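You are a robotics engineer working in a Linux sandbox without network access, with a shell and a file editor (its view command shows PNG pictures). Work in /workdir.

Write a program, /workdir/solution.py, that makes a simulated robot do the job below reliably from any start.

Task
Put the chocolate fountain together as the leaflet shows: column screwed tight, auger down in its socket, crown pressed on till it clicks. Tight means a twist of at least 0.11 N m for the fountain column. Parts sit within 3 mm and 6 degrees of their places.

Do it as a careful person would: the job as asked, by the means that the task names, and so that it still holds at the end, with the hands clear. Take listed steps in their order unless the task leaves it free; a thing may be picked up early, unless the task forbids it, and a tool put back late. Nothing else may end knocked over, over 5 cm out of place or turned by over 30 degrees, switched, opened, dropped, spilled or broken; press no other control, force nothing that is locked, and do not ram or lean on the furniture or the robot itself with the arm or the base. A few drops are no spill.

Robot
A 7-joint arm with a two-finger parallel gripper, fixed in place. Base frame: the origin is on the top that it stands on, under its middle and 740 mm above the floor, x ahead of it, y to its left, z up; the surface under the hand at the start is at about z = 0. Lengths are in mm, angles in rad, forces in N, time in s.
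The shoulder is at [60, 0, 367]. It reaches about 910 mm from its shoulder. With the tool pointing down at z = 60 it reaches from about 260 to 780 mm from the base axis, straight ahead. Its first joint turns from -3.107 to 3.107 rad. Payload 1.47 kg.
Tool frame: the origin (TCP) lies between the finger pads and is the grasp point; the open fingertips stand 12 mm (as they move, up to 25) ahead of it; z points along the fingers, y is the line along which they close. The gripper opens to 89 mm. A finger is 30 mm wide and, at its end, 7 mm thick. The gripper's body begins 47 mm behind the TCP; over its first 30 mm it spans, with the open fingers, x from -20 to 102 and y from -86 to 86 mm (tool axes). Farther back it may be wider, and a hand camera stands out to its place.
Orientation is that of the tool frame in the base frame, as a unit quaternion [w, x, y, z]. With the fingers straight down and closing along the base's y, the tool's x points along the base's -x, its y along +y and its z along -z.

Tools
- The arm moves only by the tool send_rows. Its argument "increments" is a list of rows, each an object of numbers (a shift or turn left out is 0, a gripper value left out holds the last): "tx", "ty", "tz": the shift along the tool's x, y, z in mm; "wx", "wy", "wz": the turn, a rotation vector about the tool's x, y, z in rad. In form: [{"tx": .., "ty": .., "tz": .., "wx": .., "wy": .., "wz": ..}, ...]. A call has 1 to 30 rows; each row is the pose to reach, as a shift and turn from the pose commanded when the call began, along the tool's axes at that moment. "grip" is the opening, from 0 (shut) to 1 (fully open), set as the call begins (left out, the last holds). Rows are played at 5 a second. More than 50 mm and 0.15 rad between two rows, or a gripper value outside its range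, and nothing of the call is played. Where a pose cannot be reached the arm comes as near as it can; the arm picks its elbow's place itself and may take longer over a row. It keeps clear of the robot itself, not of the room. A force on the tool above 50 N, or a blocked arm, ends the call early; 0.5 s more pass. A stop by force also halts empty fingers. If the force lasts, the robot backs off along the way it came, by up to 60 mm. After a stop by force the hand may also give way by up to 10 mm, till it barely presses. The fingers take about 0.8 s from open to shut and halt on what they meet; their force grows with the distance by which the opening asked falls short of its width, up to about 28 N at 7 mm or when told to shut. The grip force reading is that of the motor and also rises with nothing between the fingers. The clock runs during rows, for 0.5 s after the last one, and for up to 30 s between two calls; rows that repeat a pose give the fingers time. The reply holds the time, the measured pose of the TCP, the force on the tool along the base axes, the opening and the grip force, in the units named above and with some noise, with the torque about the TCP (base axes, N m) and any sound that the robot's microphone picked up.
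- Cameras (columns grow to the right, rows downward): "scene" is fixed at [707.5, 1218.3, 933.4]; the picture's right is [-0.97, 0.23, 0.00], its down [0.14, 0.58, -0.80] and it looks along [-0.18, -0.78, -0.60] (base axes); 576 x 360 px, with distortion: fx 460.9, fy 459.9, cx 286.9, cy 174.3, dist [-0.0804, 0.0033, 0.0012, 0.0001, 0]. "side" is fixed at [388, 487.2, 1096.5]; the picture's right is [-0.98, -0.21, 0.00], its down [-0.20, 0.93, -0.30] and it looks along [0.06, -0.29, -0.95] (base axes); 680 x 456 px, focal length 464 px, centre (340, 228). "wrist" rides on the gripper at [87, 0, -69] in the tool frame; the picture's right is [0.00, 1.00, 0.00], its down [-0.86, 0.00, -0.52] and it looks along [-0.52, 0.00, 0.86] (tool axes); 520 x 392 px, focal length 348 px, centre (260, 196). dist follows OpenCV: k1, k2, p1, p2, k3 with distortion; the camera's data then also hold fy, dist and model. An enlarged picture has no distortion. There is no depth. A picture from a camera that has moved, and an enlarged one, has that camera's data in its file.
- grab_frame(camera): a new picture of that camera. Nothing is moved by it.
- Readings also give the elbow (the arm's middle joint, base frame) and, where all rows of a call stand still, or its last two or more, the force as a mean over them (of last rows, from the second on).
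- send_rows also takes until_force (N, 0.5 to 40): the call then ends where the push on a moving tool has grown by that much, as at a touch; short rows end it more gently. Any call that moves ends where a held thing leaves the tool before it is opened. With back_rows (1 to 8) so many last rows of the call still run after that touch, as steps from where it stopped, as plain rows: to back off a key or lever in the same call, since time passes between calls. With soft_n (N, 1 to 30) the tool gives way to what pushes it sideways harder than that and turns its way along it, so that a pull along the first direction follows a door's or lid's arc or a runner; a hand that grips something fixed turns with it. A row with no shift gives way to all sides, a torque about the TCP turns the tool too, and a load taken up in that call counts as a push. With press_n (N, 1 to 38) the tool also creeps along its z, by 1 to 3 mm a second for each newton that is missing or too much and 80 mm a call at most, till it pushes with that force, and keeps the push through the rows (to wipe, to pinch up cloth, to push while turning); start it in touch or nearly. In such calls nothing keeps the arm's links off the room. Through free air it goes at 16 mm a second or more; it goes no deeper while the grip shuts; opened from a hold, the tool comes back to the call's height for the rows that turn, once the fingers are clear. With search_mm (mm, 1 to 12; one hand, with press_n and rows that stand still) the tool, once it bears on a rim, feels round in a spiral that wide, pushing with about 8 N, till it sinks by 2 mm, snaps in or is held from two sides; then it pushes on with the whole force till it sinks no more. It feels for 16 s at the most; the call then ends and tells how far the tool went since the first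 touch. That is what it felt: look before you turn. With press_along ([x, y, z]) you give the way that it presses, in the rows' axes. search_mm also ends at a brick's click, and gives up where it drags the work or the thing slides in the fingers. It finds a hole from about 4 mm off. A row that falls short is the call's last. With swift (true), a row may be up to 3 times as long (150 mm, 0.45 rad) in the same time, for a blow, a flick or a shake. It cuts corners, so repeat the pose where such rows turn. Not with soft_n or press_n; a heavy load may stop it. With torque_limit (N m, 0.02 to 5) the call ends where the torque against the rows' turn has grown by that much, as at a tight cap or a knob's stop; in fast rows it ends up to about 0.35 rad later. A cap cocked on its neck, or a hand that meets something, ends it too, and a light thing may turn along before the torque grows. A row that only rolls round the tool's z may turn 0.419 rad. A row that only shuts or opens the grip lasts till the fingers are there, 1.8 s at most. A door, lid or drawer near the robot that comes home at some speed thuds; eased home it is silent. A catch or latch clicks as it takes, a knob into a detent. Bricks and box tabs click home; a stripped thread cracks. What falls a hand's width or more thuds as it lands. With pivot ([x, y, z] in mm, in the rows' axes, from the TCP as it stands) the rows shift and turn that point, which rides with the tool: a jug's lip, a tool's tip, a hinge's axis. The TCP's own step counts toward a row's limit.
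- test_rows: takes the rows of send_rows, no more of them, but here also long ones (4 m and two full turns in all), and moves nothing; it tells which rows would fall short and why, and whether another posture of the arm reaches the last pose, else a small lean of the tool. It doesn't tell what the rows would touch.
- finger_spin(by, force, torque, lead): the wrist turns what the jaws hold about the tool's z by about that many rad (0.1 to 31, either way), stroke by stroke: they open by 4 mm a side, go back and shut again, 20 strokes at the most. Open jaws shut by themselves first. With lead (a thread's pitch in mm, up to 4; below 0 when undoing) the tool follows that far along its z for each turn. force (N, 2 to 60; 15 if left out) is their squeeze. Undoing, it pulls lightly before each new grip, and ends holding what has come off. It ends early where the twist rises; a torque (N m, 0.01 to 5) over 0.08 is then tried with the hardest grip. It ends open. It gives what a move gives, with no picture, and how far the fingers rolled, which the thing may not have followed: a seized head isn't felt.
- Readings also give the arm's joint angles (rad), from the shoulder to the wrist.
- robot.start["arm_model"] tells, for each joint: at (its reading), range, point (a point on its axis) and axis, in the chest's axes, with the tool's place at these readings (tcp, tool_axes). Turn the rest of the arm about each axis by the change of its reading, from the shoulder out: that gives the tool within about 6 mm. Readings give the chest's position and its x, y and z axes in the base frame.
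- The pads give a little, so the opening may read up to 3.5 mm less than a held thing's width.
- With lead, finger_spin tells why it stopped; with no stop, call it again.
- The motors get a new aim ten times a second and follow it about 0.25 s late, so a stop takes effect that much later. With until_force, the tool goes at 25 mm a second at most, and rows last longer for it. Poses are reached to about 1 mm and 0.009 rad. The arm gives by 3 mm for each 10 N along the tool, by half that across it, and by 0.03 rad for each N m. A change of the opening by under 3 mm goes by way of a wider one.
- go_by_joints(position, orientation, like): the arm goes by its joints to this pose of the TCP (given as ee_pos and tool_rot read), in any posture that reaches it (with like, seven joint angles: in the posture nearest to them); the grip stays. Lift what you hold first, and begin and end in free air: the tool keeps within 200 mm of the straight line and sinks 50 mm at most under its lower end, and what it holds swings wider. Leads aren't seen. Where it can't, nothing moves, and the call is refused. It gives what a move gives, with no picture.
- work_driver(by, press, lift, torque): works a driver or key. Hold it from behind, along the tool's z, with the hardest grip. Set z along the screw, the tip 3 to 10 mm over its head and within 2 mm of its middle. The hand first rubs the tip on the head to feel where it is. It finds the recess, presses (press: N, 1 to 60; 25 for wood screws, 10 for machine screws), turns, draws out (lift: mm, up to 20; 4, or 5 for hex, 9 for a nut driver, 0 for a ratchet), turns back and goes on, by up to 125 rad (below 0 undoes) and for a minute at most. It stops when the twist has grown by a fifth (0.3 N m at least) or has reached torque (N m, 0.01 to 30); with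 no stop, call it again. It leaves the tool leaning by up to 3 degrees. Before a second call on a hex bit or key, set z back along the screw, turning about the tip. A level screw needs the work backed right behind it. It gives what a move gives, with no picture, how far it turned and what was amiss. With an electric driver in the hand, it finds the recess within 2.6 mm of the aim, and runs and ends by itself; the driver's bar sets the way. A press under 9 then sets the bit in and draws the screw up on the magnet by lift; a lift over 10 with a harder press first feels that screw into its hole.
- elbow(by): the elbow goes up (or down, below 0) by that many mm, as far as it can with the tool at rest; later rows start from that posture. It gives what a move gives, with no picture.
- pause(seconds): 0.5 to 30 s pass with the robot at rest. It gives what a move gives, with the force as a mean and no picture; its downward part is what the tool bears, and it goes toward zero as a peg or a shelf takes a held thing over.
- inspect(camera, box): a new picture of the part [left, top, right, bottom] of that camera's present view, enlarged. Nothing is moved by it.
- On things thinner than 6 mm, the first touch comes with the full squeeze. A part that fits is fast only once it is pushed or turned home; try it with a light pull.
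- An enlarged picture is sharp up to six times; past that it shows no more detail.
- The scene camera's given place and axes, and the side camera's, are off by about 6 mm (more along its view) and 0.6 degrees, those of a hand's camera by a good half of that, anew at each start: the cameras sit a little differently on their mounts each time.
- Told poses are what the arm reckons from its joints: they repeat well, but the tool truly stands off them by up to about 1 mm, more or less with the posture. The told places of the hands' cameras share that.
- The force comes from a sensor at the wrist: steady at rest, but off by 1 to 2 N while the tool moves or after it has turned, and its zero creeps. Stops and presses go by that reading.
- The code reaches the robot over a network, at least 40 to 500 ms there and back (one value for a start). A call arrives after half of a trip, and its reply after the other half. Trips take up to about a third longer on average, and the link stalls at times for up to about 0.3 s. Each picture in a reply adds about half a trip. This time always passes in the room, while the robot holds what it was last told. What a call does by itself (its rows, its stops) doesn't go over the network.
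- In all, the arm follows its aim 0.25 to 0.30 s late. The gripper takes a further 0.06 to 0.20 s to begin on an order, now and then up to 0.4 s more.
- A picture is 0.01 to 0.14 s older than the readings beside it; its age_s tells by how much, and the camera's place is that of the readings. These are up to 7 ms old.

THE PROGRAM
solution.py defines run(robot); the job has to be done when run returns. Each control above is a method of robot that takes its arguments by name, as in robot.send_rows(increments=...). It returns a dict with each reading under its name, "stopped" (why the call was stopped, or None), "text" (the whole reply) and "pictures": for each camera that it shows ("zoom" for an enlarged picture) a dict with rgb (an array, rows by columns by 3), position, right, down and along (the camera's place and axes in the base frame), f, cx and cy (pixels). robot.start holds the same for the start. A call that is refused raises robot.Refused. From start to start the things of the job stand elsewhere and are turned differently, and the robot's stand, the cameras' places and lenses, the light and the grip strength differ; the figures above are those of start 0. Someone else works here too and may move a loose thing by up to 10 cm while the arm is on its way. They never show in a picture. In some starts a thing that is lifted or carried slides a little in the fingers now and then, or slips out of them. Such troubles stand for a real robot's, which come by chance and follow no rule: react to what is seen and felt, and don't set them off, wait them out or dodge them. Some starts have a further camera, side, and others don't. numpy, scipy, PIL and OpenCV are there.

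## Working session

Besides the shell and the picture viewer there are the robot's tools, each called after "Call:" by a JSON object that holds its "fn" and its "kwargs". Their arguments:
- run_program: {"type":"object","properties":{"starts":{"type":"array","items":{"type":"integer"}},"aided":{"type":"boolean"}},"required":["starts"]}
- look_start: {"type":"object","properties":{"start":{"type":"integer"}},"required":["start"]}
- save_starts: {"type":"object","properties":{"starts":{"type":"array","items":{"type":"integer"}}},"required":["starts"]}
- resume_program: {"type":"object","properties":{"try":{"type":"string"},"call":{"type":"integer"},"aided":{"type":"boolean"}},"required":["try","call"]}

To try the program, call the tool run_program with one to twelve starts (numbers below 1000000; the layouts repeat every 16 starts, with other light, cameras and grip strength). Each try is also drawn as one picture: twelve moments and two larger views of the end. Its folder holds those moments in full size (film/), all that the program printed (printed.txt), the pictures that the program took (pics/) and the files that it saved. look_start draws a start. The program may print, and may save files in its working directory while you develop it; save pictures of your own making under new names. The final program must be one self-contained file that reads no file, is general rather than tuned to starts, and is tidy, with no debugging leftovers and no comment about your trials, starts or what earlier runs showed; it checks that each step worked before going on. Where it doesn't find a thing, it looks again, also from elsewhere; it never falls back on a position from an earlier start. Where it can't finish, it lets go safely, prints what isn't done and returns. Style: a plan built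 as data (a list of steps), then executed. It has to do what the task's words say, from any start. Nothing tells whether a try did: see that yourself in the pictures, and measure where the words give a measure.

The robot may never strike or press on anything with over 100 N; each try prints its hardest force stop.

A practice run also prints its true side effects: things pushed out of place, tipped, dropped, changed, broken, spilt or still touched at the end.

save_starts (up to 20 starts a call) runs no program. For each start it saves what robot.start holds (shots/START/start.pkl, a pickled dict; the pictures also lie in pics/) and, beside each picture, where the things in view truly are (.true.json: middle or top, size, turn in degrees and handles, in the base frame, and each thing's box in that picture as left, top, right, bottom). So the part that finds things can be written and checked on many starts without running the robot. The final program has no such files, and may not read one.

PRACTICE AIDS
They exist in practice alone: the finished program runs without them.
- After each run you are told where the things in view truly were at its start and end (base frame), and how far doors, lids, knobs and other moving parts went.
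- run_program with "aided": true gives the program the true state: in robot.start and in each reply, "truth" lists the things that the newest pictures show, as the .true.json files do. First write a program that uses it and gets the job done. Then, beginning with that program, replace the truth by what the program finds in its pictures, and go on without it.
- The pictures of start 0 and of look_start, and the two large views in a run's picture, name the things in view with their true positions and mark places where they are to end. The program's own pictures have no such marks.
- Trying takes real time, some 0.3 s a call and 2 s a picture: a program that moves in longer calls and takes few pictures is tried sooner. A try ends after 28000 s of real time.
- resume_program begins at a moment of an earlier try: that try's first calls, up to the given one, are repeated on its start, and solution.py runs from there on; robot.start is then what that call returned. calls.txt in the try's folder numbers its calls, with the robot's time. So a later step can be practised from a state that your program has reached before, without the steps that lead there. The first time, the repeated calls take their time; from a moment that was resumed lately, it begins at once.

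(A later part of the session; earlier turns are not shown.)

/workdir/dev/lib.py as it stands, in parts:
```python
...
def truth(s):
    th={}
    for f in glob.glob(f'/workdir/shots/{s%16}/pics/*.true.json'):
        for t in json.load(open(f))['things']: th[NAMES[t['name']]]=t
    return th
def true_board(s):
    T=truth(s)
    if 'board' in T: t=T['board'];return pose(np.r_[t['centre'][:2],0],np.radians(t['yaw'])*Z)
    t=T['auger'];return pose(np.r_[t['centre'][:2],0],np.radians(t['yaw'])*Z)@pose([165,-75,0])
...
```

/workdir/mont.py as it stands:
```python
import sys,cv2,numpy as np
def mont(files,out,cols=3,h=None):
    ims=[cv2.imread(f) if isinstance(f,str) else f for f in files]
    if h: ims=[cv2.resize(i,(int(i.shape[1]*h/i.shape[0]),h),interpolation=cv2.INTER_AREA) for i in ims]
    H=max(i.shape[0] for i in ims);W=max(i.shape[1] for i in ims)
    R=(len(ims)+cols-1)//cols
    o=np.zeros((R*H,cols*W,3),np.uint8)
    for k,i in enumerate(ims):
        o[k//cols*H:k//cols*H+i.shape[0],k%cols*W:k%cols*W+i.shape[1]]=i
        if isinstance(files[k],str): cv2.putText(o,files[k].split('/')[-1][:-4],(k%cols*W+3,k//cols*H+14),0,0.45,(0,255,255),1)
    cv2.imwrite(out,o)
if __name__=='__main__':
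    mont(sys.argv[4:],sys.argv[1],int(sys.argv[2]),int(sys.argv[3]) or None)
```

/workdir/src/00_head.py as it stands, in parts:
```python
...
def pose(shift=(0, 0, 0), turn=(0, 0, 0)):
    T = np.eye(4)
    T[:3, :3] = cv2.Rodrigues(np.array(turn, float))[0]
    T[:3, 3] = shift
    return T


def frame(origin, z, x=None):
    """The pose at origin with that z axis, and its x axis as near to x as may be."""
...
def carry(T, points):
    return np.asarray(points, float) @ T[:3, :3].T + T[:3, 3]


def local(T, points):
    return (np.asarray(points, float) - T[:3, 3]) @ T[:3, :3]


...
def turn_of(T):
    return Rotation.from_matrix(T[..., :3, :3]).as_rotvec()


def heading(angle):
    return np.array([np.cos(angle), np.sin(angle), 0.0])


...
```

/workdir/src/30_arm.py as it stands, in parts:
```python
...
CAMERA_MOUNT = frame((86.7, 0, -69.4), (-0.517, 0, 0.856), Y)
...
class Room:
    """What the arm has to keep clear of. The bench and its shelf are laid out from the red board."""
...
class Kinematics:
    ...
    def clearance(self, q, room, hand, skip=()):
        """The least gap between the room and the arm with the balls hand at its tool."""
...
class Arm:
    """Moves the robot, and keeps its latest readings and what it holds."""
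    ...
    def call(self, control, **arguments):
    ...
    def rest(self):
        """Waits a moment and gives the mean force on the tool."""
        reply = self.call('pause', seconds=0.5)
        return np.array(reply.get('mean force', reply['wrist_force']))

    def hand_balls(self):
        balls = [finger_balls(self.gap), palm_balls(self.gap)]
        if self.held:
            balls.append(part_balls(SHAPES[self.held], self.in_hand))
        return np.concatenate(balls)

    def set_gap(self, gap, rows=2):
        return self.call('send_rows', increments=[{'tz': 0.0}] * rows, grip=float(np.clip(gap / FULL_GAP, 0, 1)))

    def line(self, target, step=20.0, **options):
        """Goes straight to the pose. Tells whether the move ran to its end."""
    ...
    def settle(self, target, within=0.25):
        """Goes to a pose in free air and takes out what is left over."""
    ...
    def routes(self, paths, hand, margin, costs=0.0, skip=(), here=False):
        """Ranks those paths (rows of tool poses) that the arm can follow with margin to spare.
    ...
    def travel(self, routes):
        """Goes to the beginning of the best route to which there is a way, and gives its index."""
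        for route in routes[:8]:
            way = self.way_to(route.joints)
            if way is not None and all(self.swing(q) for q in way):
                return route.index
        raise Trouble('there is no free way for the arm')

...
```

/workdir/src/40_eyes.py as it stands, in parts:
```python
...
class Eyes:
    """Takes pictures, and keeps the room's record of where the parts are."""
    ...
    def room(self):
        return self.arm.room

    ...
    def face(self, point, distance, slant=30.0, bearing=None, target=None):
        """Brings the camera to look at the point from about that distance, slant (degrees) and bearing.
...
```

```bash
cd /workdir && cat src/25_search.py src/30_arm.py src/40_eyes.py dev/x_survey.py dev/lib.py dev/build.sh
```

```text
# ---------------------------------------------------------------- searching whole pictures

def find_board(views):
    """The red board's rough pose, with its y axis pointing away from the robot, or None."""
    cell = 10.0
    xs, ys = np.arange(-400, 1400, cell), np.arange(-1100, 1100, cell)
    grid = np.dstack([*np.meshgrid(xs, ys), np.full((len(ys), len(xs)), BOARD_TOP)])
    red = np.zeros(grid.shape[:2], np.float32)
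    for view in views:
        redness = np.log(cv2.blur(view.rgb, (3, 3)) + 8.0).astype(np.float32) @ np.float32([1, -2, 1])
        mask = np.clip((redness - np.median(redness) - 0.3) / 0.25, 0, 1)
        red = np.maximum(red, cv2.remap(mask, view.project(grid).astype(np.float32), None, cv2.INTER_LINEAR))
    offsets = np.dstack(np.meshgrid(*[np.arange(-45, 46) * cell] * 2))
    best = Sight(0.3, None)
    for angle in np.radians(np.arange(0, 180, 1.5)):
        beyond = (np.abs(offsets @ pose(turn=angle * Z)[:2, :2]) - BOARD_HALF).max(2)
        inside = np.clip(0.5 - beyond / cell, 0, 1)
        border = np.clip(5.5 - beyond / cell, 0, 1) - inside
        kernel = inside / inside.sum() - 0.5 * border / border.sum()
        _, score, _, (column, row) = cv2.minMaxLoc(cv2.filter2D(red, -1, kernel, borderType=cv2.BORDER_CONSTANT))
        if score > best.score:
            best = Sight(score, pose((xs[column], ys[row], 0), angle * Z))
    if best.pose is not None and local(best.pose, np.zeros(3))[1] > 0:
        return best.pose @ pose(turn=np.pi * Z)
    return best.pose


# ---------------------------------------------------------------- the arm and the room

FULL_GAP = 89.0
CAMERA_MOUNT = frame((86.7, 0, -69.4), (-0.517, 0, 0.856), Y)
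BOARD_HALF, BOARD_TOP = np.array([350, 140]), 10.0
TABLE_HALF = np.array([600, 400])
LEAFLET_HALF_WIDTH, LEAFLET_LEAN, LEAFLET_DEPTH, LEAFLET_HEIGHT = 210, 150, 195, 265


def tip_reach(gap):
    """How far the fingertips stand ahead of the TCP at this opening."""
    return np.sqrt(55 ** 2 - (gap / 2 - 9) ** 2) - 30


def finger_balls(gap):
    tip, y = tip_reach(gap), gap / 2
    one = [(x, y + 3.2, tip - back, 3.2) for x in (-12.5, -4, 4, 12.5) for back in (3.5, 14, 30)]
    one += [(x, y + 7, tip - back, 5) for x in (-4, 4) for back in (15, 30)]
    return np.r_[one, np.array(one) * [1, -1, 1, 1]]


def palm_balls(gap):
    """Balls (x, y, z, radius) that fill the hand behind its fingers, camera included."""
    tip, y = tip_reach(gap), gap / 2
    one = [(-6, y + 10, tip - 48, 8), (6, y + 10, tip - 48, 8), (0, y + 26, tip - 62, 11),
           (0, 40 + 0.8 * y, -45 - y / 2, 12), (0, 20, -88, 30), (0, 10, -125, 35), (-45, 5, -93, 15),
           (-45, 5, -110, 15), (93, 8, -82, 17), (62, 3, -103, 11)]
    one += [(x, side, -60, 14) for x in (-10, 10) for side in (6, 21, 36)]
    return np.r_[one, np.array(one) * [1, -1, 1, 1]]


def part_balls(shape, T):
    outline = np.concatenate([np.linspace(a, b, int(norm(b - a) / 25) + 1, endpoint=False)
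                              for a, b in zip(shape.envelope, np.roll(shape.envelope, -1, axis=0))])
    points = carry(T, [r * heading(angle) + h * Z for r, h in outline[::2] for angle in around(8)])
    return np.c_[points, np.full(len(points), 2.0)]


def box_distance(points, low, high):
    beyond = np.maximum(low - points, points - high)
    return norm(np.maximum(beyond, 0), axis=-1) + np.minimum(beyond.max(-1), 0)


class Room:
    """What the arm has to keep clear of. The bench and its shelf are laid out from the red board."""

    def __init__(self, board):
        self.board = board
        self.leaflet = None
        self.parts = {}
        self.unknown_below = 280.0

    def ground(self, points):
        return BOARD_TOP * np.all(np.abs(local(self.board, points)[..., :2]) < BOARD_HALF, axis=-1)

    def others(self, *names):
        return [(SHAPES[name], T) for name, T in self.parts.items() if name not in names]

    def leaflet_distance(self, points):
        p = local(self.leaflet, points)
        box = box_distance(p, (-LEAFLET_HALF_WIDTH, 0, 0), (LEAFLET_HALF_WIDTH, LEAFLET_DEPTH, LEAFLET_HEIGHT))
        return np.maximum(box, p @ unit(np.array([0, -LEAFLET_HEIGHT, LEAFLET_LEAN]))) - 3

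    def distance(self, points, skip=()):
        b = local(self.board, points)
        board = box_distance(b, (*-BOARD_HALF, 0), (*BOARD_HALF, BOARD_TOP))
        shelf = np.hypot(np.maximum(170 - b[..., 1], 0), np.maximum(515 - b[..., 2], 0))
        posts = np.hypot(np.abs(b[..., 0]) - 585, b[..., 1] - 385) - 40
        stand = box_distance(points, (-125, -133, 0), (143, 218, 102))
        pole = norm(points[..., :2] - (-85, 160), axis=-1) - 30
        gaps = [points[..., 2] - self.unknown_below, 450 - b[..., 1], board, shelf, posts, stand, pole]
        if self.leaflet is not None:
            gaps.append(self.leaflet_distance(points))
        gaps = np.min(gaps, axis=0)
        low = points[..., 2] < 400
        for shape, T in self.others(*skip):
            gaps[low] = np.minimum(gaps[low], shape.distance(T, points[low]))
        return gaps


class Kinematics:
    """The arm's model; every method takes many postures at once."""

    ROLLS = [0, 2, 4, 6]

    def __init__(self, start):
        model, chest = start['arm_model'], np.array(start['chest position'])
        self.at, self.limits = np.array(model['at']), np.array(model['range']).T
        self.points, self.axes = chest + model['point'], unit(np.array(model['axis']))
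        self.tool = frame(chest + model['tcp'], self.axes[6], model['tool_axes'][0])
        self.cross = np.array([np.cross(np.eye(3), axis) for axis in self.axes])
        p, a = self.points, self.axes
        balls = [(2, p[1] + share * (p[2] - p[1]), 72) for share in (0.35, 0.7)] + [(2, p[3], 85)]
        balls += [(4, p[4] - back * a[4], 62) for back in (300, 230, 160)]
        balls += [(4, p[4] - back * a[4] + side * a[5], 52) for back, side in ((140, -50), (70, -62), (0, -50), (0, 5))]
        balls += [(5, p[6] + ahead * a[6], 48) for ahead in (-15, 35, 85)]
        self.ball_links, self.ball_centres, self.ball_radii = map(np.array, zip(*balls))

    def links(self, q):
        change = (np.atleast_2d(q) - self.at)[..., None, None]
        T = np.zeros((len(change), 7, 4, 4))
        T[..., :3, :3] = np.eye(3) + np.sin(change) * self.cross + (1 - np.cos(change)) * (self.cross @ self.cross)
        T[..., :3, 3] = self.points - (T[..., :3, :3] @ self.points[..., None])[..., 0]
        T[..., 3, 3] = 1
        for joint in range(1, 7):
            T[:, joint] = T[:, joint - 1] @ T[:, joint]
        return T

    def tcp(self, q):
        return self.links(q)[:, 6] @ self.tool

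    def seeds(self, targets):
        """Plain elbow-up postures that face the targets."""
        wrist = targets[:, :3, 3] - 250 * targets[:, :3, 2] - self.points[0]
        q = np.tile([0.0, 0.2, 0, 1.9, 0, 1.0, 0], (len(targets), 1))
        q[:, 0] = np.arctan2(wrist[:, 1], wrist[:, 0])
        R = self.tcp(q)[:, :3, :3].transpose(0, 2, 1) @ targets[:, :3, :3]
        q[:, 6] = np.arctan2(R[:, 1, 0] - R[:, 0, 1], R[:, 0, 0] + R[:, 1, 1])
        return q

    def solve(self, targets, q=None):
        """Postures for the targets, and which of them arrive. Given postures are carried on from."""
        fresh = q is None
        q = self.seeds(targets) if fresh else np.array(q)
        rounds = 30 if fresh else 9
        low, high = self.limits
        for i in range(rounds):
            links = self.links(q)
            tcp = links[:, 6] @ self.tool
            miss = np.c_[(targets[:, :3, 3] - tcp[:, :3, 3]) / 300, turn_of(targets @ inv(tcp))]
            axes = (links[..., :3, :3] @ self.axes[..., None])[..., 0]
            points = (links[..., :3, :3] @ self.points[..., None])[..., 0] + links[..., :3, 3]
            Jt = np.concatenate([np.cross(axes, tcp[:, None, :3, 3] - points) / 300, axes], 2)
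            J = Jt.transpose(0, 2, 1)
            wish = np.zeros_like(q)
            if fresh and i < rounds - 5:
                wish = 0.8 * (np.clip(q, low + 0.5, high - 0.5) - q) - q * [0, 0, 0.12, 0, 0.04, 0, 0]
            rest = miss[..., None] - J @ wish[..., None]
            step = wish + (Jt @ np.linalg.solve(J @ Jt + 2e-3 * np.eye(6), rest))[..., 0]
            q += step / np.maximum(1, np.abs(step).max(1, keepdims=True) / 0.4)
            if fresh:
                q[:, self.ROLLS] = (q[:, self.ROLLS] + np.pi) % (2 * np.pi) - np.pi
        nimble = np.linalg.eigvalsh(J @ Jt)[:, 0] > 0.07 ** 2
        return q, nimble & (norm(miss, axis=1) < 4e-3) & np.all((q > low + 0.1) & (q < high - 0.1), axis=1)

    def strain(self, q):
        """How awkward the postures are."""
        low, high = self.limits
        return (2 * np.abs(np.clip(q, low + 0.5, high - 0.5) - q).sum(1) + 0.3 * np.abs(q[:, 2])
                + 0.2 * np.abs(q[:, 4]) + 2 * np.maximum(1.0 - q[:, 3], 0))

    def clearance(self, q, room, hand, skip=()):
        """The least gap between the room and the arm with the balls hand at its tool."""
        links = self.links(q)
        own, tcp = links[:, self.ball_links], links[:, 6] @ self.tool
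        arm = (own[..., :3, :3] @ self.ball_centres[..., None])[..., 0] + own[..., :3, 3]
        tool = hand[:, :3] @ tcp[:, :3, :3].transpose(0, 2, 1) + tcp[:, None, :3, 3]
        centres, radii = np.concatenate([arm, tool], 1), np.r_[self.ball_radii + 8, hand[:, 3]]
        gaps = (room.distance(centres, skip) - radii).min(1)
        outer, outer_radii = centres[:, 6:], radii[6:]
        trunk = norm(outer - np.clip(outer, self.points[0] - 300 * Z, self.points[0]), axis=2) - 85
        upper_arm = (norm(outer[:, :, None] - arm[:, None, :2], axis=3)).min(2) - 60
        return np.minimum(gaps, (np.minimum(trunk, upper_arm) - outer_radii).min(1))


Route = namedtuple('Route', 'cost index joints')


class Arm:
    """Moves the robot, and keeps its latest readings and what it holds."""

    def __init__(self, robot):
        self.robot, self.reading = robot, robot.start
        self.model = Kinematics(robot.start)
        self.room = None
        self.held, self.in_hand = None, None
        self.sounds = []

    def call(self, control, **arguments):
        try:
            reply = getattr(self.robot, control)(**arguments)
        except self.robot.Refused as refusal:
            raise Trouble(f'{control} was refused: {refusal}') from None
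        if 'ee_pos' in reply:
            self.reading = reply
        return reply

    @property
    def tcp(self):
        w, x, y, z = self.reading['tool_rot']
        return pose(self.reading['ee_pos'], Rotation.from_quat([x, y, z, w]).as_rotvec())

    @property
    def joints(self):
        return np.array(self.reading['joint angles'])

    @property
    def gap(self):
        return self.reading['finger_gap']

    def rest(self):
        """Waits a moment and gives the mean force on the tool."""
        reply = self.call('pause', seconds=0.5)
        return np.array(reply.get('mean force', reply['wrist_force']))

    def hand_balls(self):
        balls = [finger_balls(self.gap), palm_balls(self.gap)]
        if self.held:
            balls.append(part_balls(SHAPES[self.held], self.in_hand))
        return np.concatenate(balls)

    def set_gap(self, gap, rows=2):
        return self.call('send_rows', increments=[{'tz': 0.0}] * rows, grip=float(np.clip(gap / FULL_GAP, 0, 1)))

    def line(self, target, step=20.0, **options):
        """Goes straight to the pose. Tells whether the move ran to its end."""
        change = inv(self.tcp) @ target
        shift, turn = change[:3, 3], turn_of(change)
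        count = int(np.clip(np.ceil(max(norm(shift) / step, norm(turn) / 0.08)), 1, 30))
        rows = [dict(zip(('tx', 'ty', 'tz', 'wx', 'wy', 'wz'), (np.r_[shift, turn] * (i + 1) / count).tolist()))
                for i in range(count)]
        return not self.call('send_rows', increments=rows, **options)['stopped']

    def settle(self, target, within=0.25):
        """Goes to a pose in free air and takes out what is left over."""
        for _ in range(3):
            change = inv(self.tcp) @ target
            if norm(change[:3, 3]) < within and norm(turn_of(change)) < within / 80:
                break
            if not self.line(target):
                raise Trouble(f'the arm was stopped: {self.reading["stopped"]}')

    def routes(self, paths, hand, margin, costs=0.0, skip=(), here=False):
        """Ranks those paths (rows of tool poses) that the arm can follow with margin to spare.

        here: the arm keeps its present posture, else it may take up any at a path's beginning.
        """
        paths = np.asarray(paths)
        if not len(paths):
            return []
        index = np.arange(len(paths))
        first, ok = self.model.solve(paths[:, 0], np.tile(self.joints, (len(paths), 1)) if here else None)
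        q, gaps, strain = first, np.full(len(paths), np.inf), np.zeros(len(paths))
        for key in range(paths.shape[1]):
            if key:
                q, ok = self.model.solve(paths[index, key], q)
            if ok.any():
                index, q = index[ok], q[ok]
                gaps[index] = np.minimum(gaps[index], self.model.clearance(q, self.room, hand, skip))
                strain[index] = np.maximum(strain[index], self.model.strain(q))
                ok = gaps[index] > margin
            if not ok.any():
                return []
            index, q = index[ok], q[ok]
        costs = costs + strain + 6 / np.clip(gaps - margin + 4, 4, 40) + 0.04 * np.abs(first - self.joints).max(1)
        return [Route(costs[i], i, first[i]) for i in index[np.argsort(costs[index])]]

    def way_to(self, goal):
        """Postures that lead to the goal through free air, or None."""
        ends, hand = np.array([self.joints, goal]), self.hand_balls()
        poses = self.model.tcp(ends)
        stops, seeds = [], []
        for T, q in zip(poses, ends):
            inward = (unit(T[:3, 3] * [1, 1, 0]) * 450 - T[:3, 3]) * [1, 1, 0]
            for up, pull, forward in product((50, 130, 240, 340), (0, 0.5), (0, 120)):
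                stops.append(shifted(T, up * Z + pull * inward - forward * self.room.board[:3, 1]))
                seeds.append(q)
        stops = np.array(stops)
        near, near_ok = self.model.solve(stops, self.model.solve(stops, seeds)[0])
        bearings = np.linspace(*np.arctan2(poses[:, 1, 3], poses[:, 0, 3]), 3)
        high, high_ok = self.model.solve(np.array([frame(400 * heading(b) + 520 * Z, -Z, heading(b + roll))
                                                   for b in bearings for roll in (-1.3, 0, 1.3)]))
        nodes = np.r_[ends, near[near_ok], high[high_ok]]
        gaps = self.model.clearance(nodes, self.room, hand)
        nodes = nodes[np.r_[True, True, gaps[2:] > 18]]

        def free(a, b):
            q = np.linspace(nodes[a], nodes[b], int(np.abs(nodes[a] - nodes[b]).max() / 0.035) + 4)
            tcp = self.model.tcp(q)
            from_ends = norm(tcp[:, None, :3, 3] - poses[:, :3, 3], axis=2)
            needed = np.minimum(25, (gaps[:2] - 3 + 0.1 * from_ends).min(1))
            if self.held:
                tilt = np.arccos(np.clip((tcp @ self.in_hand)[:, 2, 2], -1, 1))
                if tilt.max() > max(tilt[0], tilt[-1]) + 0.6:
                    return False
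            return np.all(self.model.clearance(q, self.room, hand) > needed)

        length = np.abs((nodes[:, None] - nodes) * [1, 1.5, 1, 1, 0.6, 0.6, 0.4]).max(2) + 0.3
        ways, offers = {0: []}, [(length[0, b] + length[b, 1], length[0, b], 0, b) for b in range(1, len(nodes))]
        while offers and 1 not in ways:
            offers.sort(reverse=True)
            _, gone, a, b = offers.pop()
            if b not in ways and free(a, b):
                ways[b] = ways[a] + [nodes[b]]
                offers += [(gone + length[b, c] + length[c, 1], gone + length[b, c], b, c)
                           for c in range(len(nodes)) if c not in ways]
        return ways.get(1)

    def travel(self, routes):
        """Goes to the beginning of the best route to which there is a way, and gives its index."""
        for route in routes[:8]:
            way = self.way_to(route.joints)
            if way is not None and all(self.swing(q) for q in way):
                return route.index
        raise Trouble('there is no free way for the arm')

    def swing(self, goal):
        """Goes by the joints, in pieces short enough for the arm to take the direct way."""
        q = np.linspace(self.joints, goal, 13)
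        poses = self.model.tcp(q)
        p = poses[:, :3, 3]
        if norm(p - np.linspace(p[0], p[-1], 13), axis=1).max() > 130 or p[:, 2].min() < min(p[0, 2], p[-1, 2]) - 30:
            return self.swing(q[6]) and self.swing(goal)
        x, y, z, w = Rotation.from_matrix(poses[-1, :3, :3]).as_quat().tolist()
        try:
            reply = self.call('go_by_joints', position=p[-1].tolist(), orientation=[w, x, y, z], like=goal.tolist())
        except Trouble:
            return False
        if reply['stopped']:
            raise Trouble(f'the arm was stopped: {reply["stopped"]}')
        return True


# ---------------------------------------------------------------- looking with the hand camera

class Eyes:
    """Takes pictures, and keeps the room's record of where the parts are."""

    def __init__(self, arm):
        self.arm, self.mount = arm, CAMERA_MOUNT
        self.lens = View.of(arm.robot.start['pictures']['wrist'])

    @property
    def room(self):
        return self.arm.room

    def snap(self, points=None):
        """A picture of the hand camera, enlarged so far as it still holds the given points."""
        self.arm.rest()
        tcp, gap = self.arm.tcp, self.arm.gap
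        if points is None:
            picture = self.arm.call('grab_frame', camera='wrist')['pictures']['wrist']
        else:
            self.lens.camera = tcp @ self.mount
            pixels = np.clip(self.lens.project(points), 30, self.lens.size - 30)
            spread = self.lens.project(points)
            low = np.clip(np.minimum(spread.min(0), pixels.mean(0) - 30), 0, None)
            high = np.minimum(np.maximum(spread.max(0), pixels.mean(0) + 30), self.lens.size)
            picture = self.arm.call('inspect', camera='wrist', box=[int(v) for v in (*low, *high)])['pictures']['zoom']
        view = View.of(picture)
        view.camera = tcp @ self.mount
        tip = tip_reach(gap)
        for side in (1, -1):
            for half_width, inner, outer, front, back in ((17, -0.7, 7.5, -1, 42), (10, 5, 13, 7, 42),
                                                          (15, 0, 32, 40, 62)):
                view.cover(carry(tcp, corners((-half_width, half_width), side * (gap / 2 + np.array([inner, outer])),
                                              (tip - front, tip - back))))
        return view

    def face(self, point, distance, slant=30.0, bearing=None, target=None):
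        """Brings the camera to look at the point from about that distance, slant (degrees) and bearing.

        With target, a part's name, no other part may stand in the line of sight.
        """
        poses, costs = [], []
        for far, tip, azimuth in product((1, 1.3, 1.7, 2.2), (4, 18, 32, 46, 58), around(12)):
            back = np.cos(np.radians(tip)) * Z + np.sin(np.radians(tip)) * heading(azimuth)
            eye = point + far * distance * back
            cost = 1.5 * (far - 1) + abs(tip - slant) / 25
            if bearing is not None:
                cost += 1.5 * (1 - np.cos(azimuth - bearing))
            if target:
                probes = point + min(SHAPES[target].radius, 50) * np.array([heading(a) for a in around(6)])
                cost += sum(6 * shape.hides(local(T, probes), local(T, eye)).mean()
                            for shape, T in self.room.others(target) if norm(T[:2, 3] - point[:2]) > 30)
            camera = frame(eye, -back, heading(azimuth + np.pi / 2))
            for roll in around(6):
                poses.append([camera @ pose(turn=roll * Z) @ pose(turn=-0.08 * X) @ inv(self.mount)])
                costs.append(cost + 1.5 * max(0.0, poses[-1][0][2, 2] + 0.8))
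        self.arm.travel(self.arm.routes(poses, self.arm.hand_balls(), 28, np.array(costs)))


def run(robot):
    import pickle,time
    arm=Arm(robot);eyes=Eyes(arm);t=time.time()
    arm.room=Room(find_board([View.of(p) for k,p in robot.start['pictures'].items() if k=='scene']))
    views=[]
    for x,y in [(-280,-130),(-280,110),(0,170),(280,150),(280,-130),(0,-170)]:
        try: eyes.face(carry(arm.room.board,(x,y,0)),480,slant=0)
        except Trouble as e: print(x,y,e);continue
        views.append(eyes.snap())
    print([(int(v.eye[2]),int(degrees_between(v.camera[:3,2],-Z))) for v in views],round(time.time()-t))
    pickle.dump(dict(board=arm.room.board,views=[v.__dict__ for v in views]),open('survey.pkl','wb'))
import sys,glob,pickle,json,time,os
os.environ['OPENBLAS_NUM_THREADS']='1'
sys.path[:0]=['/workdir','/workdir/dev']
for _f in sorted(glob.glob('/workdir/src/[0-8]*.py')): exec(compile(open(_f).read(),_f,'exec'))
from mont import mont
np.set_printoptions(suppress=True,linewidth=170,precision=2)
NAMES={'fountain base':'base','fountain column':'column','fountain auger':'auger','large fountain tier':'large tier','medium fountain tier':'medium tier','small fountain tier':'small tier','fountain crown':'crown','auger guide':'guide','red work board':'board','chocolate fountain leaflet':'leaflet'}
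def truth(s):
    th={}
    for f in glob.glob(f'/workdir/shots/{s%16}/pics/*.true.json'):
        for t in json.load(open(f))['things']: th[NAMES[t['name']]]=t
    return th
def true_board(s):
    T=truth(s)
    if 'board' in T: t=T['board'];return pose(np.r_[t['centre'][:2],0],np.radians(t['yaw'])*Z)
    t=T['auger'];return pose(np.r_[t['centre'][:2],0],np.radians(t['yaw'])*Z)@pose([165,-75,0])
def draw(view,items,txt='',step=None):
    im=(255*(view.rgb[...,::-1]/255.)**0.75).astype(np.uint8).copy()
    im[view.free==0,0]=np.minimum(im[view.free==0,0].astype(int)+50,255)
    for sh,T in items:
        px=view.outline(sh,T,step or 5*view.pixel_size(sh.middle(T)))[1]
        for p in px: cv2.circle(im,tuple(int(x) for x in np.clip(np.round(p*16),-1e5,1e5)),14,(0,255,0),-1,cv2.LINE_AA,4)
    cv2.putText(im,txt,(3,18),0,0.6,(0,255,255),2)
    return im
#!/bin/bash
cd /workdir; cat src/[0-8]*.py "$@" > solution.py
```

```bash
cd /workdir && cat > dev/t6.py <<'E'
from lib import *
st=pickle.load(open('shots/8/start.pkl','rb'))
class R:
    start=st
    class Refused(Exception):pass
    def go_by_joints(s,**k):
        print({a:np.round(b,2).tolist() for a,b in k.items()})
        q=np.linspace(arm.joints,k['like'],9)
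        links=arm.model.links(q)
        for qq,l in zip(q,links):
            own=l[arm.model.ball_links]
            c=(own[:,:3,:3]@arm.model.ball_centres[...,None])[...,0]+own[:,:3,3]
            tcp=l[6]@arm.model.tool
            print(local(tb,tcp[:3,3]).round(),'cam',local(tb,carry(tcp,(93,0,-82))).round(),'wrist',local(tb,c[-3]).round(),local(tb,c[-5]).round(),arm.model.clearance(qq[None],arm.room,arm.hand_balls()).round())
        raise SystemExit
arm=Arm(R());eyes=Eyes(arm)
b=pickle.load(open('runs/006_start24/survey.pkl','rb'))['board'];tb=true_board(8)
print(b,tb)
arm.room=Room(b)
eyes.face(carry(b,(-280,-130,0)),480,slant=0)
E
python3 dev/t6.py; python3 mont.py v/a.png 2 500 shots/8/pics/*.png runs/006_start24/film/02_8s.png; ls shots/8/pics
```

```text
[[  -1.     -0.03    0.    490.  ]
 [   0.03   -1.      0.   -250.  ]
 [   0.      0.      1.      0.  ]
 [   0.      0.      0.      1.  ]] [[  -1.   -0.    0.  500.]
 [   0.   -1.    0. -255.]
 [   0.    0.    1.    0.]
 [   0.    0.    0.    1.]]
{'position': [740.02, -104.42, 379.87], 'orientation': [0.03, 0.98, 0.01, 0.21], 'like': [-0.16, 0.42, 0.0, 1.49, 0.01, 0.8, -0.18]}
[133.  85. 346.] cam [226.  85. 428.] wrist [133.  85. 511.] [221.  62. 592.] [20.]
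[ 82.  79. 351.] cam [172. 112. 431.] wrist [ 89.  73. 516.] [182.  55. 593.] [34.]
[ 31.  66. 356.] cam [104. 127. 436.] wrist [ 45.  56. 520.] [143.  43. 593.] [52.]
[-20.  46. 361.] cam [ 27. 125. 444.] wrist [  3.  33. 523.] [104.  26. 592.] [61.]
[-70.  20. 365.] cam [-54. 105. 454.] wrist [-38.   4. 526.] [ 67.   5. 589.] [63.]
[-118.  -13.  369.] cam [-131.   63.  466.] wrist [-77. -30. 528.] [ 31. -21. 586.] [66.]
[-163.  -53.  373.] cam [-200.    3.  477.] wrist [-112.  -68.  529.] [ -3. -52. 582.] [71.]
[-204.  -99.  377.] cam [-254.  -72.  487.] wrist [-144. -112.  530.] [-34. -87. 577.] [78.]
[-240. -151.  380.] cam [-291. -157.  493.] wrist [-172. -160.  530.] [ -61. -126.  571.] [81.]
000_scene.json
000_scene.png
000_scene.true.json
000_side.json
000_side.png
000_side.true.json
000_wrist.json
000_wrist.png
000_wrist.true.json
```

View /workdir/v/a.png

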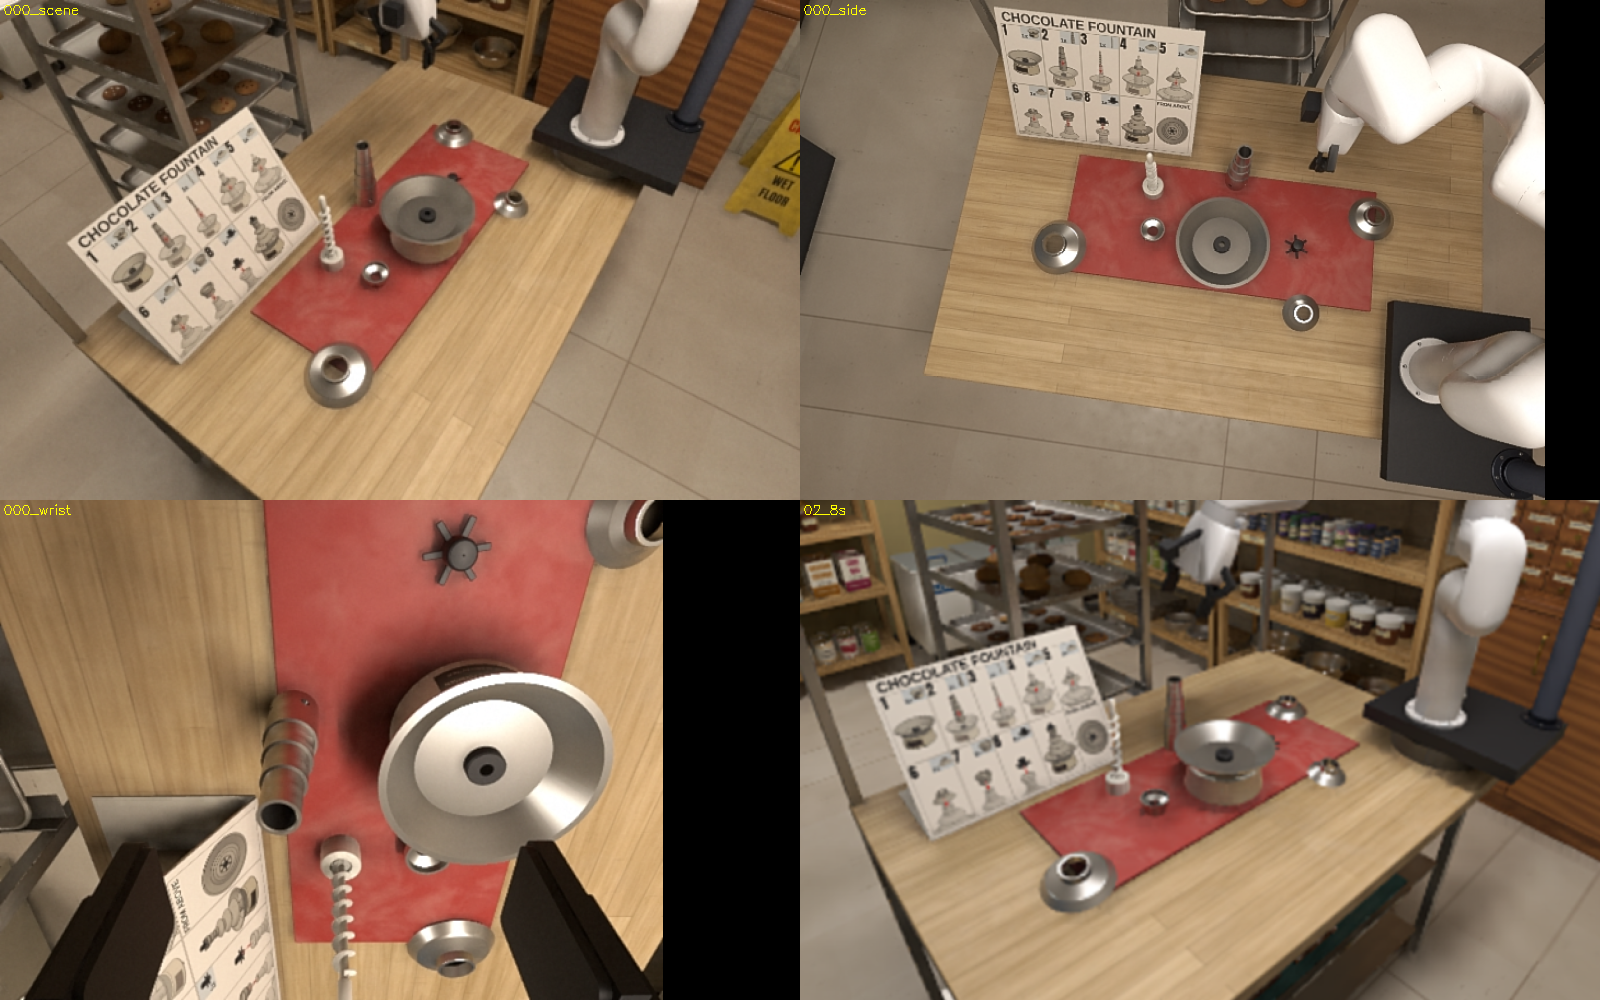

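```bash
cd /workdir && cat > dev/x_a.py <<'E'

def run(robot):
    print(robot.start['text'])
    for c in ('side','scene','wrist'):
        try: robot.grab_frame(camera=c)
        except Exception as e: print(e)
E
dev/build.sh dev/x_a.py
```

```text
(no output)
```

Call:
{"fn": "resume_program", "kwargs": {"try": "006_start24", "call": 1}}

```text
start 24: the program ran to its end; ended at 4 s after 3 calls; force stops 1, the hardest at 50 N; side effects: none; picture: runs/007_start24/film.png
truly, at the start (base frame, mm): fountain base middle [497.0, -203.0, 58.0], turned -86.0 degrees; fountain auger middle [665.0, -330.0, 110.0], turned 180.0 degrees; large fountain tier middle [860.0, -167.0, 25.0], turned -23.0 degrees; medium fountain tier middle [161.0, -328.0, 26.0], turned 151.0 degrees; small fountain tier middle [302.0, -90.0, 20.0], turned -99.0 degrees; auger guide middle [327.0, -237.0, 26.0], turned 39.0 degrees; fountain column middle [478.0, -378.0, 93.0], turned -120.0 degrees; fountain crown middle [651.0, -228.0, 25.0], turned 126.0 degrees
truly, at the end (base frame, mm): fountain base middle [497.0, -203.0, 58.0], turned -86.0 degrees; fountain auger middle [665.0, -330.0, 110.0], turned 180.0 degrees; large fountain tier middle [860.0, -167.0, 25.0], turned -23.0 degrees; medium fountain tier middle [161.0, -328.0, 26.0], turned 151.0 degrees; small fountain tier middle [302.0, -90.0, 20.0], turned -99.0 degrees; auger guide middle [327.0, -237.0, 26.0], turned 39.0 degrees; fountain column middle [478.0, -378.0, 93.0], turned -120.0 degrees; fountain crown middle [651.0, -228.0, 25.0], turned 126.0 degrees
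time_s: 1.7
ee_pos: [183.2, -411.0, 384.5]
tool_rot: [-0.001, 0.001, 1.0, 0.003]
wrist_force: [0.0, 0.0, 0.1]
moment: [0.02, -0.01, 0.01]
finger_gap: 88.9
finger_force: 0.0
joint angles: [-1.346, -0.161, 0.061, 2.047, 0.01, 1.262, 1.854]
elbow: [63.9, -4.0, 664.9]
the wrist leant on something, up to 13 N
chest position: [-0.0, -0.1, 367.0]
chest axes: [[1.0, 0.0, 0.0], [0.0, 1.0, 0.0], [0.0, 0.0, 1.0]]
stops so far: 1, the hardest at 50 N
stopped: the force on the tool passed its limit at 50 N (the readings are from after the stop); the commanded pose is now the measured one
```

Call:
{"fn": "save_starts", "kwargs": {"starts": [24,40]}}

```text
shots/24: start.pkl, pics/000_scene.true.json, pics/000_wrist.true.json, pics/000_side.true.json
shots/40: start.pkl, pics/000_scene.true.json, pics/000_wrist.true.json, pics/000_side.true.json
```

```bash
cd /workdir && python3 -c "
import pickle
for s in list(range(16))+[24,40]:
    st=pickle.load(open(f'shots/{s}/start.pkl','rb'));print(s,st['ee_pos'],st['tool_rot'],st['joint angles'])
"; diff <(cat src/[0-8]*.py) runs/006_start24/solution.py | head -20; python3 mont.py v/a.png 2 500 runs/007_start24/pics/*.png
```

```text
0 [402.6, 350.3, 347.3] [0.0, 0.0, 1.0, 0.0] [0.677, 0.056, 0.122, 1.916, -0.007, 1.169, -2.34]
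1 [462.8, -5.9, 299.4] [0.0, 0.001, 1.0, 0.0] [-1.66, 0.848, 1.908, 2.264, -0.815, 1.337, -2.501]
2 [461.3, -166.9, 309.5] [0.0, 0.0, 1.0, 0.0] [-0.695, -0.099, 0.291, 2.199, 0.033, 1.038, 2.719]
3 [413.3, -43.1, 384.9] [0.002, 0.003, 1.0, 0.001] [1.267, -0.956, -0.941, 2.22, -0.721, 1.602, -2.571]
4 [159.1, -335.3, 297.3] [0.0, 0.001, 1.0, 0.0] [-1.393, -0.377, 0.103, 2.501, 0.044, 1.016, 1.822]
5 [105.3, 366.4, 332.3] [0.0, 0.0, 1.0, 0.0] [1.326, -0.344, 0.11, 2.368, 0.042, 1.114, -1.73]
6 [239.9, 452.0, 363.6] [0.0, 0.0, 1.0, 0.0] [1.063, 0.035, 0.131, 1.895, -0.005, 1.211, -1.946]
7 [271.4, -276.9, 369.9] [0.0, 0.0, 1.0, 0.0] [-1.016, -0.44, 0.084, 2.339, 0.038, 1.241, 2.189]
8 [366.9, -340.1, 346.0] [0.0, 0.0, 1.0, 0.0] [-0.864, -0.049, 0.026, 2.042, 0.002, 1.148, 2.306]
9 [402.5, -228.0, 385.9] [0.0, 0.0, 1.0, 0.0] [-0.969, -0.241, 0.342, 2.107, 0.084, 1.262, 2.48]
10 [420.9, -193.5, 387.1] [0.001, 0.001, 1.0, 0.0] [-0.901, -0.251, 0.365, 2.112, 0.094, 1.264, 2.569]
11 [451.6, -183.3, 320.6] [0.0, 0.001, 1.0, -0.001] [-0.841, -0.124, 0.391, 2.187, 0.052, 1.07, 2.663]
12 [446.6, 81.7, 373.2] [0.0, 0.001, 1.0, -0.001] [1.55, -0.702, -1.042, 2.155, -0.6, 1.421, -2.407]
13 [398.4, 219.0, 386.0] [0.0, 0.001, 1.0, 0.0] [1.0, -0.274, -0.377, 2.133, -0.105, 1.265, -2.475]
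14 [452.0, -99.0, 383.2] [0.0, 0.0, 1.0, 0.0] [-1.745, -0.822, 1.089, 2.084, 0.707, 1.532, 2.281]
15 [475.2, -223.8, 301.9] [0.0, 0.0, 1.0, 0.0] [-0.771, 0.033, 0.279, 2.079, -0.01, 1.031, 2.656]
24 [182.6, -413.1, 378.0] [0.0, 0.0, 1.0, 0.0] [-1.349, -0.157, 0.063, 2.065, 0.01, 1.234, 1.852]
40 [316.4, -252.6, 373.4] [-0.001, 0.001, 1.0, 0.001] [-0.871, -0.398, 0.08, 2.297, 0.033, 1.244, 2.335]
830a831,841
> def run(robot):
>     import pickle,time
>     arm=Arm(robot);eyes=Eyes(arm);t=time.time()
>     arm.room=Room(find_board([View.of(p) for k,p in robot.start['pictures'].items() if k=='scene']))
>     views=[]
>     for x,y in [(-280,-130),(-280,110),(0,170),(280,150),(280,-130),(0,-170)]:
>         try: eyes.face(carry(arm.room.board,(x,y,0)),480,slant=0)
>         except Trouble as e: print(x,y,e);continue
>         views.append(eyes.snap())
>     print([(int(v.eye[2]),int(degrees_between(v.camera[:3,2],-Z))) for v in views],round(time.time()-t))
>     pickle.dump(dict(board=arm.room.board,views=[v.__dict__ for v in views]),open('survey.pkl','wb'))
```

View /workdir/v/a.png

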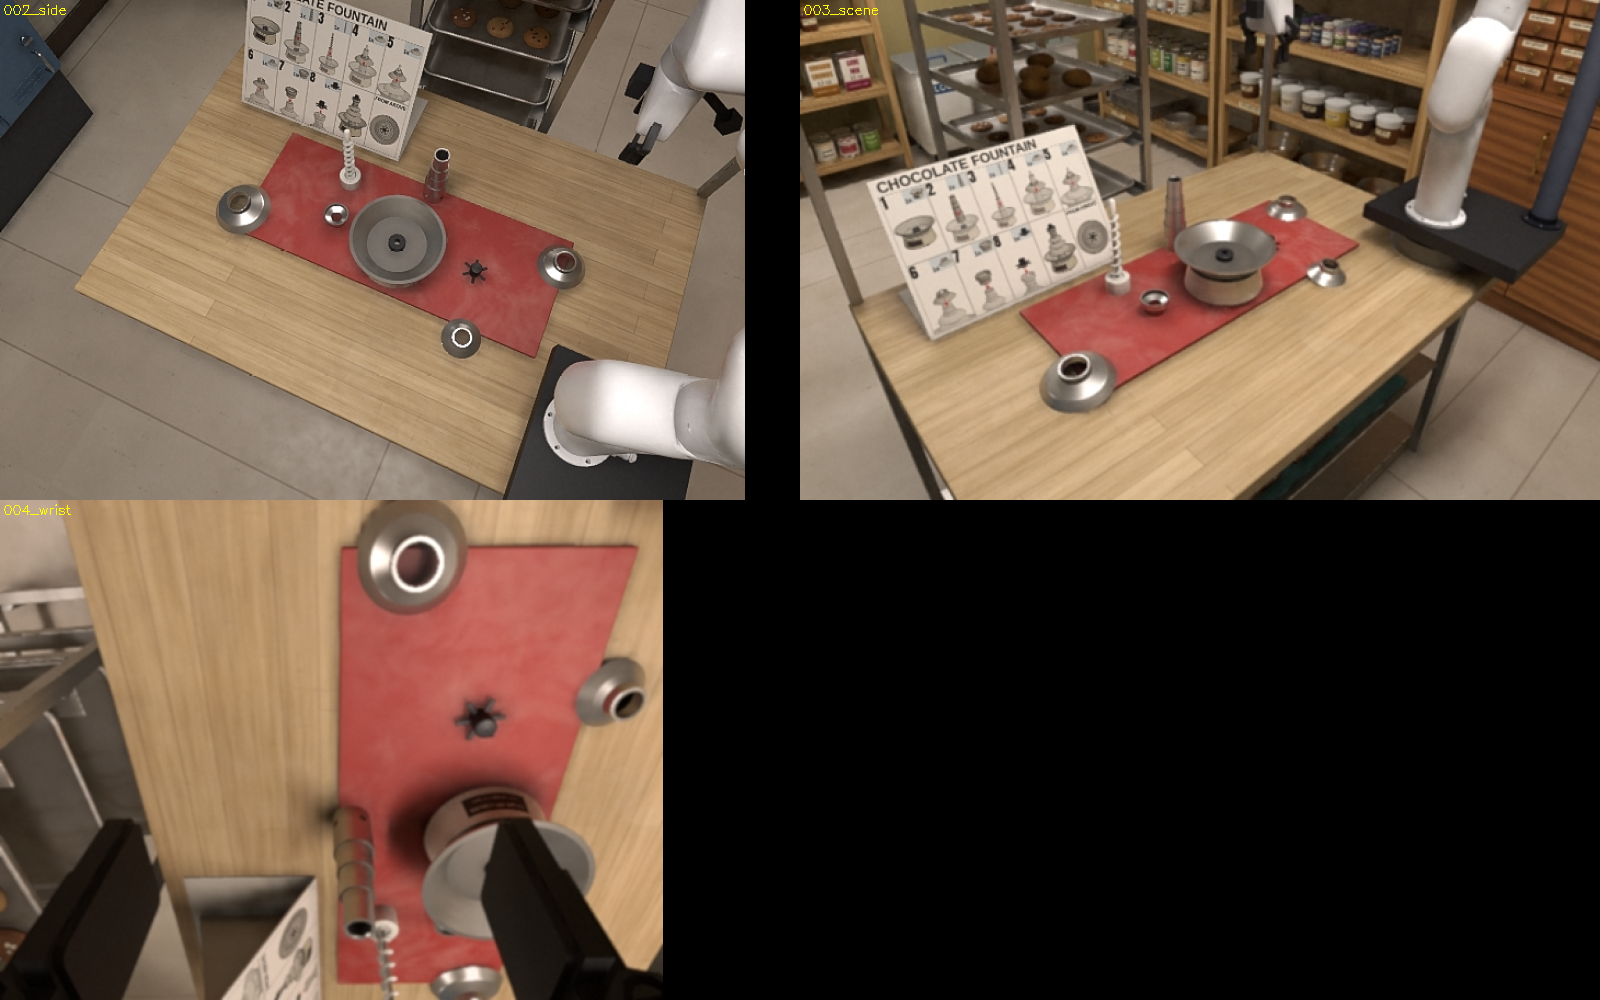

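```bash
cd /workdir && cat > dev/t6.py <<'E'
from lib import *
for s in range(16):
    t=truth(s);b=true_board(s)
    print(s,b[:2,3].round(),round(np.degrees(turn_of(b)[2])),' '.join(f"{k[:3]}{tuple(int(x) for x in v['centre'])}{'/%d'%v['tilt'] if v.get('tilt',0)>1 else ''}".replace(' ','') for k,v in sorted(t.items()) if k not in('board','leaflet')))
print(json.dumps(truth(0)['column']))
E
python3 dev/t6.py
```

```text
0 [463. 103.] -135 aug(633,166,110) bas(445,120,58) col(332,-136,93) cro(458,320,20)/17 gui(244,-108,26) lar(653,402,28) med(542,-22,25)/11 sma(219,75,22)/11
1 [ 423. -253.] -179 aug(590,-324,110) bas(415,-191,58) col(412,-376,93) cro(703,-340,25) gui(262,-313,26) lar(677,-219,28) med(129,-280,26) sma(239,-126,24)
2 [ 534. -102.] -45 aug(470,67,110) bas(516,-120,58) col(468,-443,23)/95 cro(226,-3,23)/28 gui(834,-122,16) lar(317,136,28) med(842,-269,25)/4 sma(670,-225,24)
3 [ 450. -255.] 180 aug(615,-330,110) bas(450,-230,58) col(379,-538,22)/95 cro(624,-137,25) gui(367,-51,16) lar(765,-296,28) med(67,-314,22)/7 sma(244,-338,24)
4 [ 400. -255.] 180 aug(565,-330,110) bas(400,-230,58) col(454,-374,93) cro(239,-145,25) gui(169,-239,26) lar(704,-184,28) med(202,-339,26) sma(59,-349,24)
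5 [350. 305.] 0 aug(185,380,110) bas(350,280,58) col(529,438,93) cro(314,128,15) gui(394,494,16) lar(78,378,28) med(641,471,22)/8 sma(672,297,24)
6 [525. 166.] -133 aug(692,236,110) bas(456,163,58) col(181,207,22)/95 cro(511,405,15) gui(341,28,26) lar(666,477,26)/7 med(532,-86,21)/6 sma(617,50,23)/13
7 [ 395. -309.] -180 aug(560,-383,110) bas(395,-284,58) col(458,-597,23)/95 cro(484,-142,15) gui(57,-298,26) lar(726,-331,28) med(105,-458,24)/10 sma(306,-59,14)
8 [ 500. -255.] 180 aug(665,-330,110) bas(497,-203,58) col(478,-378,93) cro(651,-228,25) gui(327,-237,26) lar(860,-167,25)/7 med(161,-328,26) sma(302,-90,20)/9
9 [ 450. -205.] -180 aug(615,-280,110) bas(450,-180,58) col(289,-326,93) cro(599,-26,15) gui(279,-237,26) lar(732,-270,28) med(68,-262,22)/7 sma(281,-66,24)
10 [569. 138.] -135 aug(739,202,110) bas(552,156,58) col(322,-146,83) cro(416,236,15) gui(479,-97,26) lar(738,407,28) med(684,8,22)/7 sma(400,67,24)
11 [ 438. -307.] 179 aug(601,-386,110) bas(438,-283,58) col(259,-320,93) cro(670,-191,25) gui(154,-227,26) lar(724,-329,28) med(117,-451,22)/8 sma(276,-130,19)/8
12 [ 400. -305.] 180 aug(565,-380,110) bas(361,-186,55)/5 col(508,-231,93) cro(477,-422,25) gui(174,-83,16) lar(717,-287,28) med(75,-379,26) sma(192,-240,24)
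13 [ 487. -212.] -180 aug(652,-287,110) bas(443,-82,54)/6 col(337,-255,93) cro(431,-322,25) gui(272,30,16) lar(777,-79,28) med(223,-344,26) sma(271,-143,24)
14 [ 500. -255.] 180 aug(665,-330,110) bas(500,-230,58) col(342,-274,93) cro(649,-98,20)/17 gui(215,-180,26) lar(801,-233,28) med(194,-310,26) sma(330,-185,24)
15 [ 500. -305.] 180 aug(665,-380,110) bas(500,-280,58) col(330,-340,93) cro(508,-131,15) gui(441,-493,16) lar(788,-361,28) med(197,-436,26) sma(307,-243,24)
{"name": "fountain column", "centre": [332.0, -136.0, 93.0], "size": [50.0, 50.0, 165.0], "yaw": 27.0, "tilt": 0, "foot_top_z": [10.0, 175.0], "box": [291, 102, 305, 148]}
```

```bash
cd /workdir && cat > dev/x_common.py <<'E'

np.set_printoptions(suppress=True,linewidth=170,precision=2)
SKIP={'text','pictures','truth','chest position','chest axes','elbow','joint angles','tool_rot','arm_model'}
def show(tag,r):
    print(tag,{k:v for k,v in r.items() if k not in SKIP and v is not None})
def down(p,a=np.pi/2): return frame(p,-Z,heading(a))
def setup(robot,board):
    arm=Arm(robot);eyes=Eyes.__new__(Eyes);eyes.arm=arm;eyes.mount=CAMERA_MOUNT
    arm.room=Room(board);arm.room.unknown_below=0
    return arm,eyes
E
cat > dev/x_a.py <<'E'
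def run(robot):
    arm,eyes=setup(robot,pose((500,-255,0),np.pi*Z))
    def go(T): arm.travel(arm.routes([[T]],arm.hand_balls(),5))
    go(down((342,-274,300)))
    arm.set_gap(55)
    arm.settle(down((342,-274,165)))
    show('grip',arm.set_gap(0,4))
    arm.settle(down((342,-274,290)));print(arm.rest())
    arm.settle(down((500,-230,290)))
    arm.settle(down((500,-230,250)))
    robot.grab_frame(camera='wrist')
    arm.line(down((500,-230,225)),step=1.5,until_force=4);show('touch',arm.reading)
    print(arm.rest())
    robot.grab_frame(camera='wrist')
    r=arm.call('finger_spin',by=3,force=15,lead=2);print(r['text']);show('spin',r)
    robot.grab_frame(camera='wrist')
E
dev/build.sh dev/x_common.py dev/x_a.py
```

```text
(no output)
```

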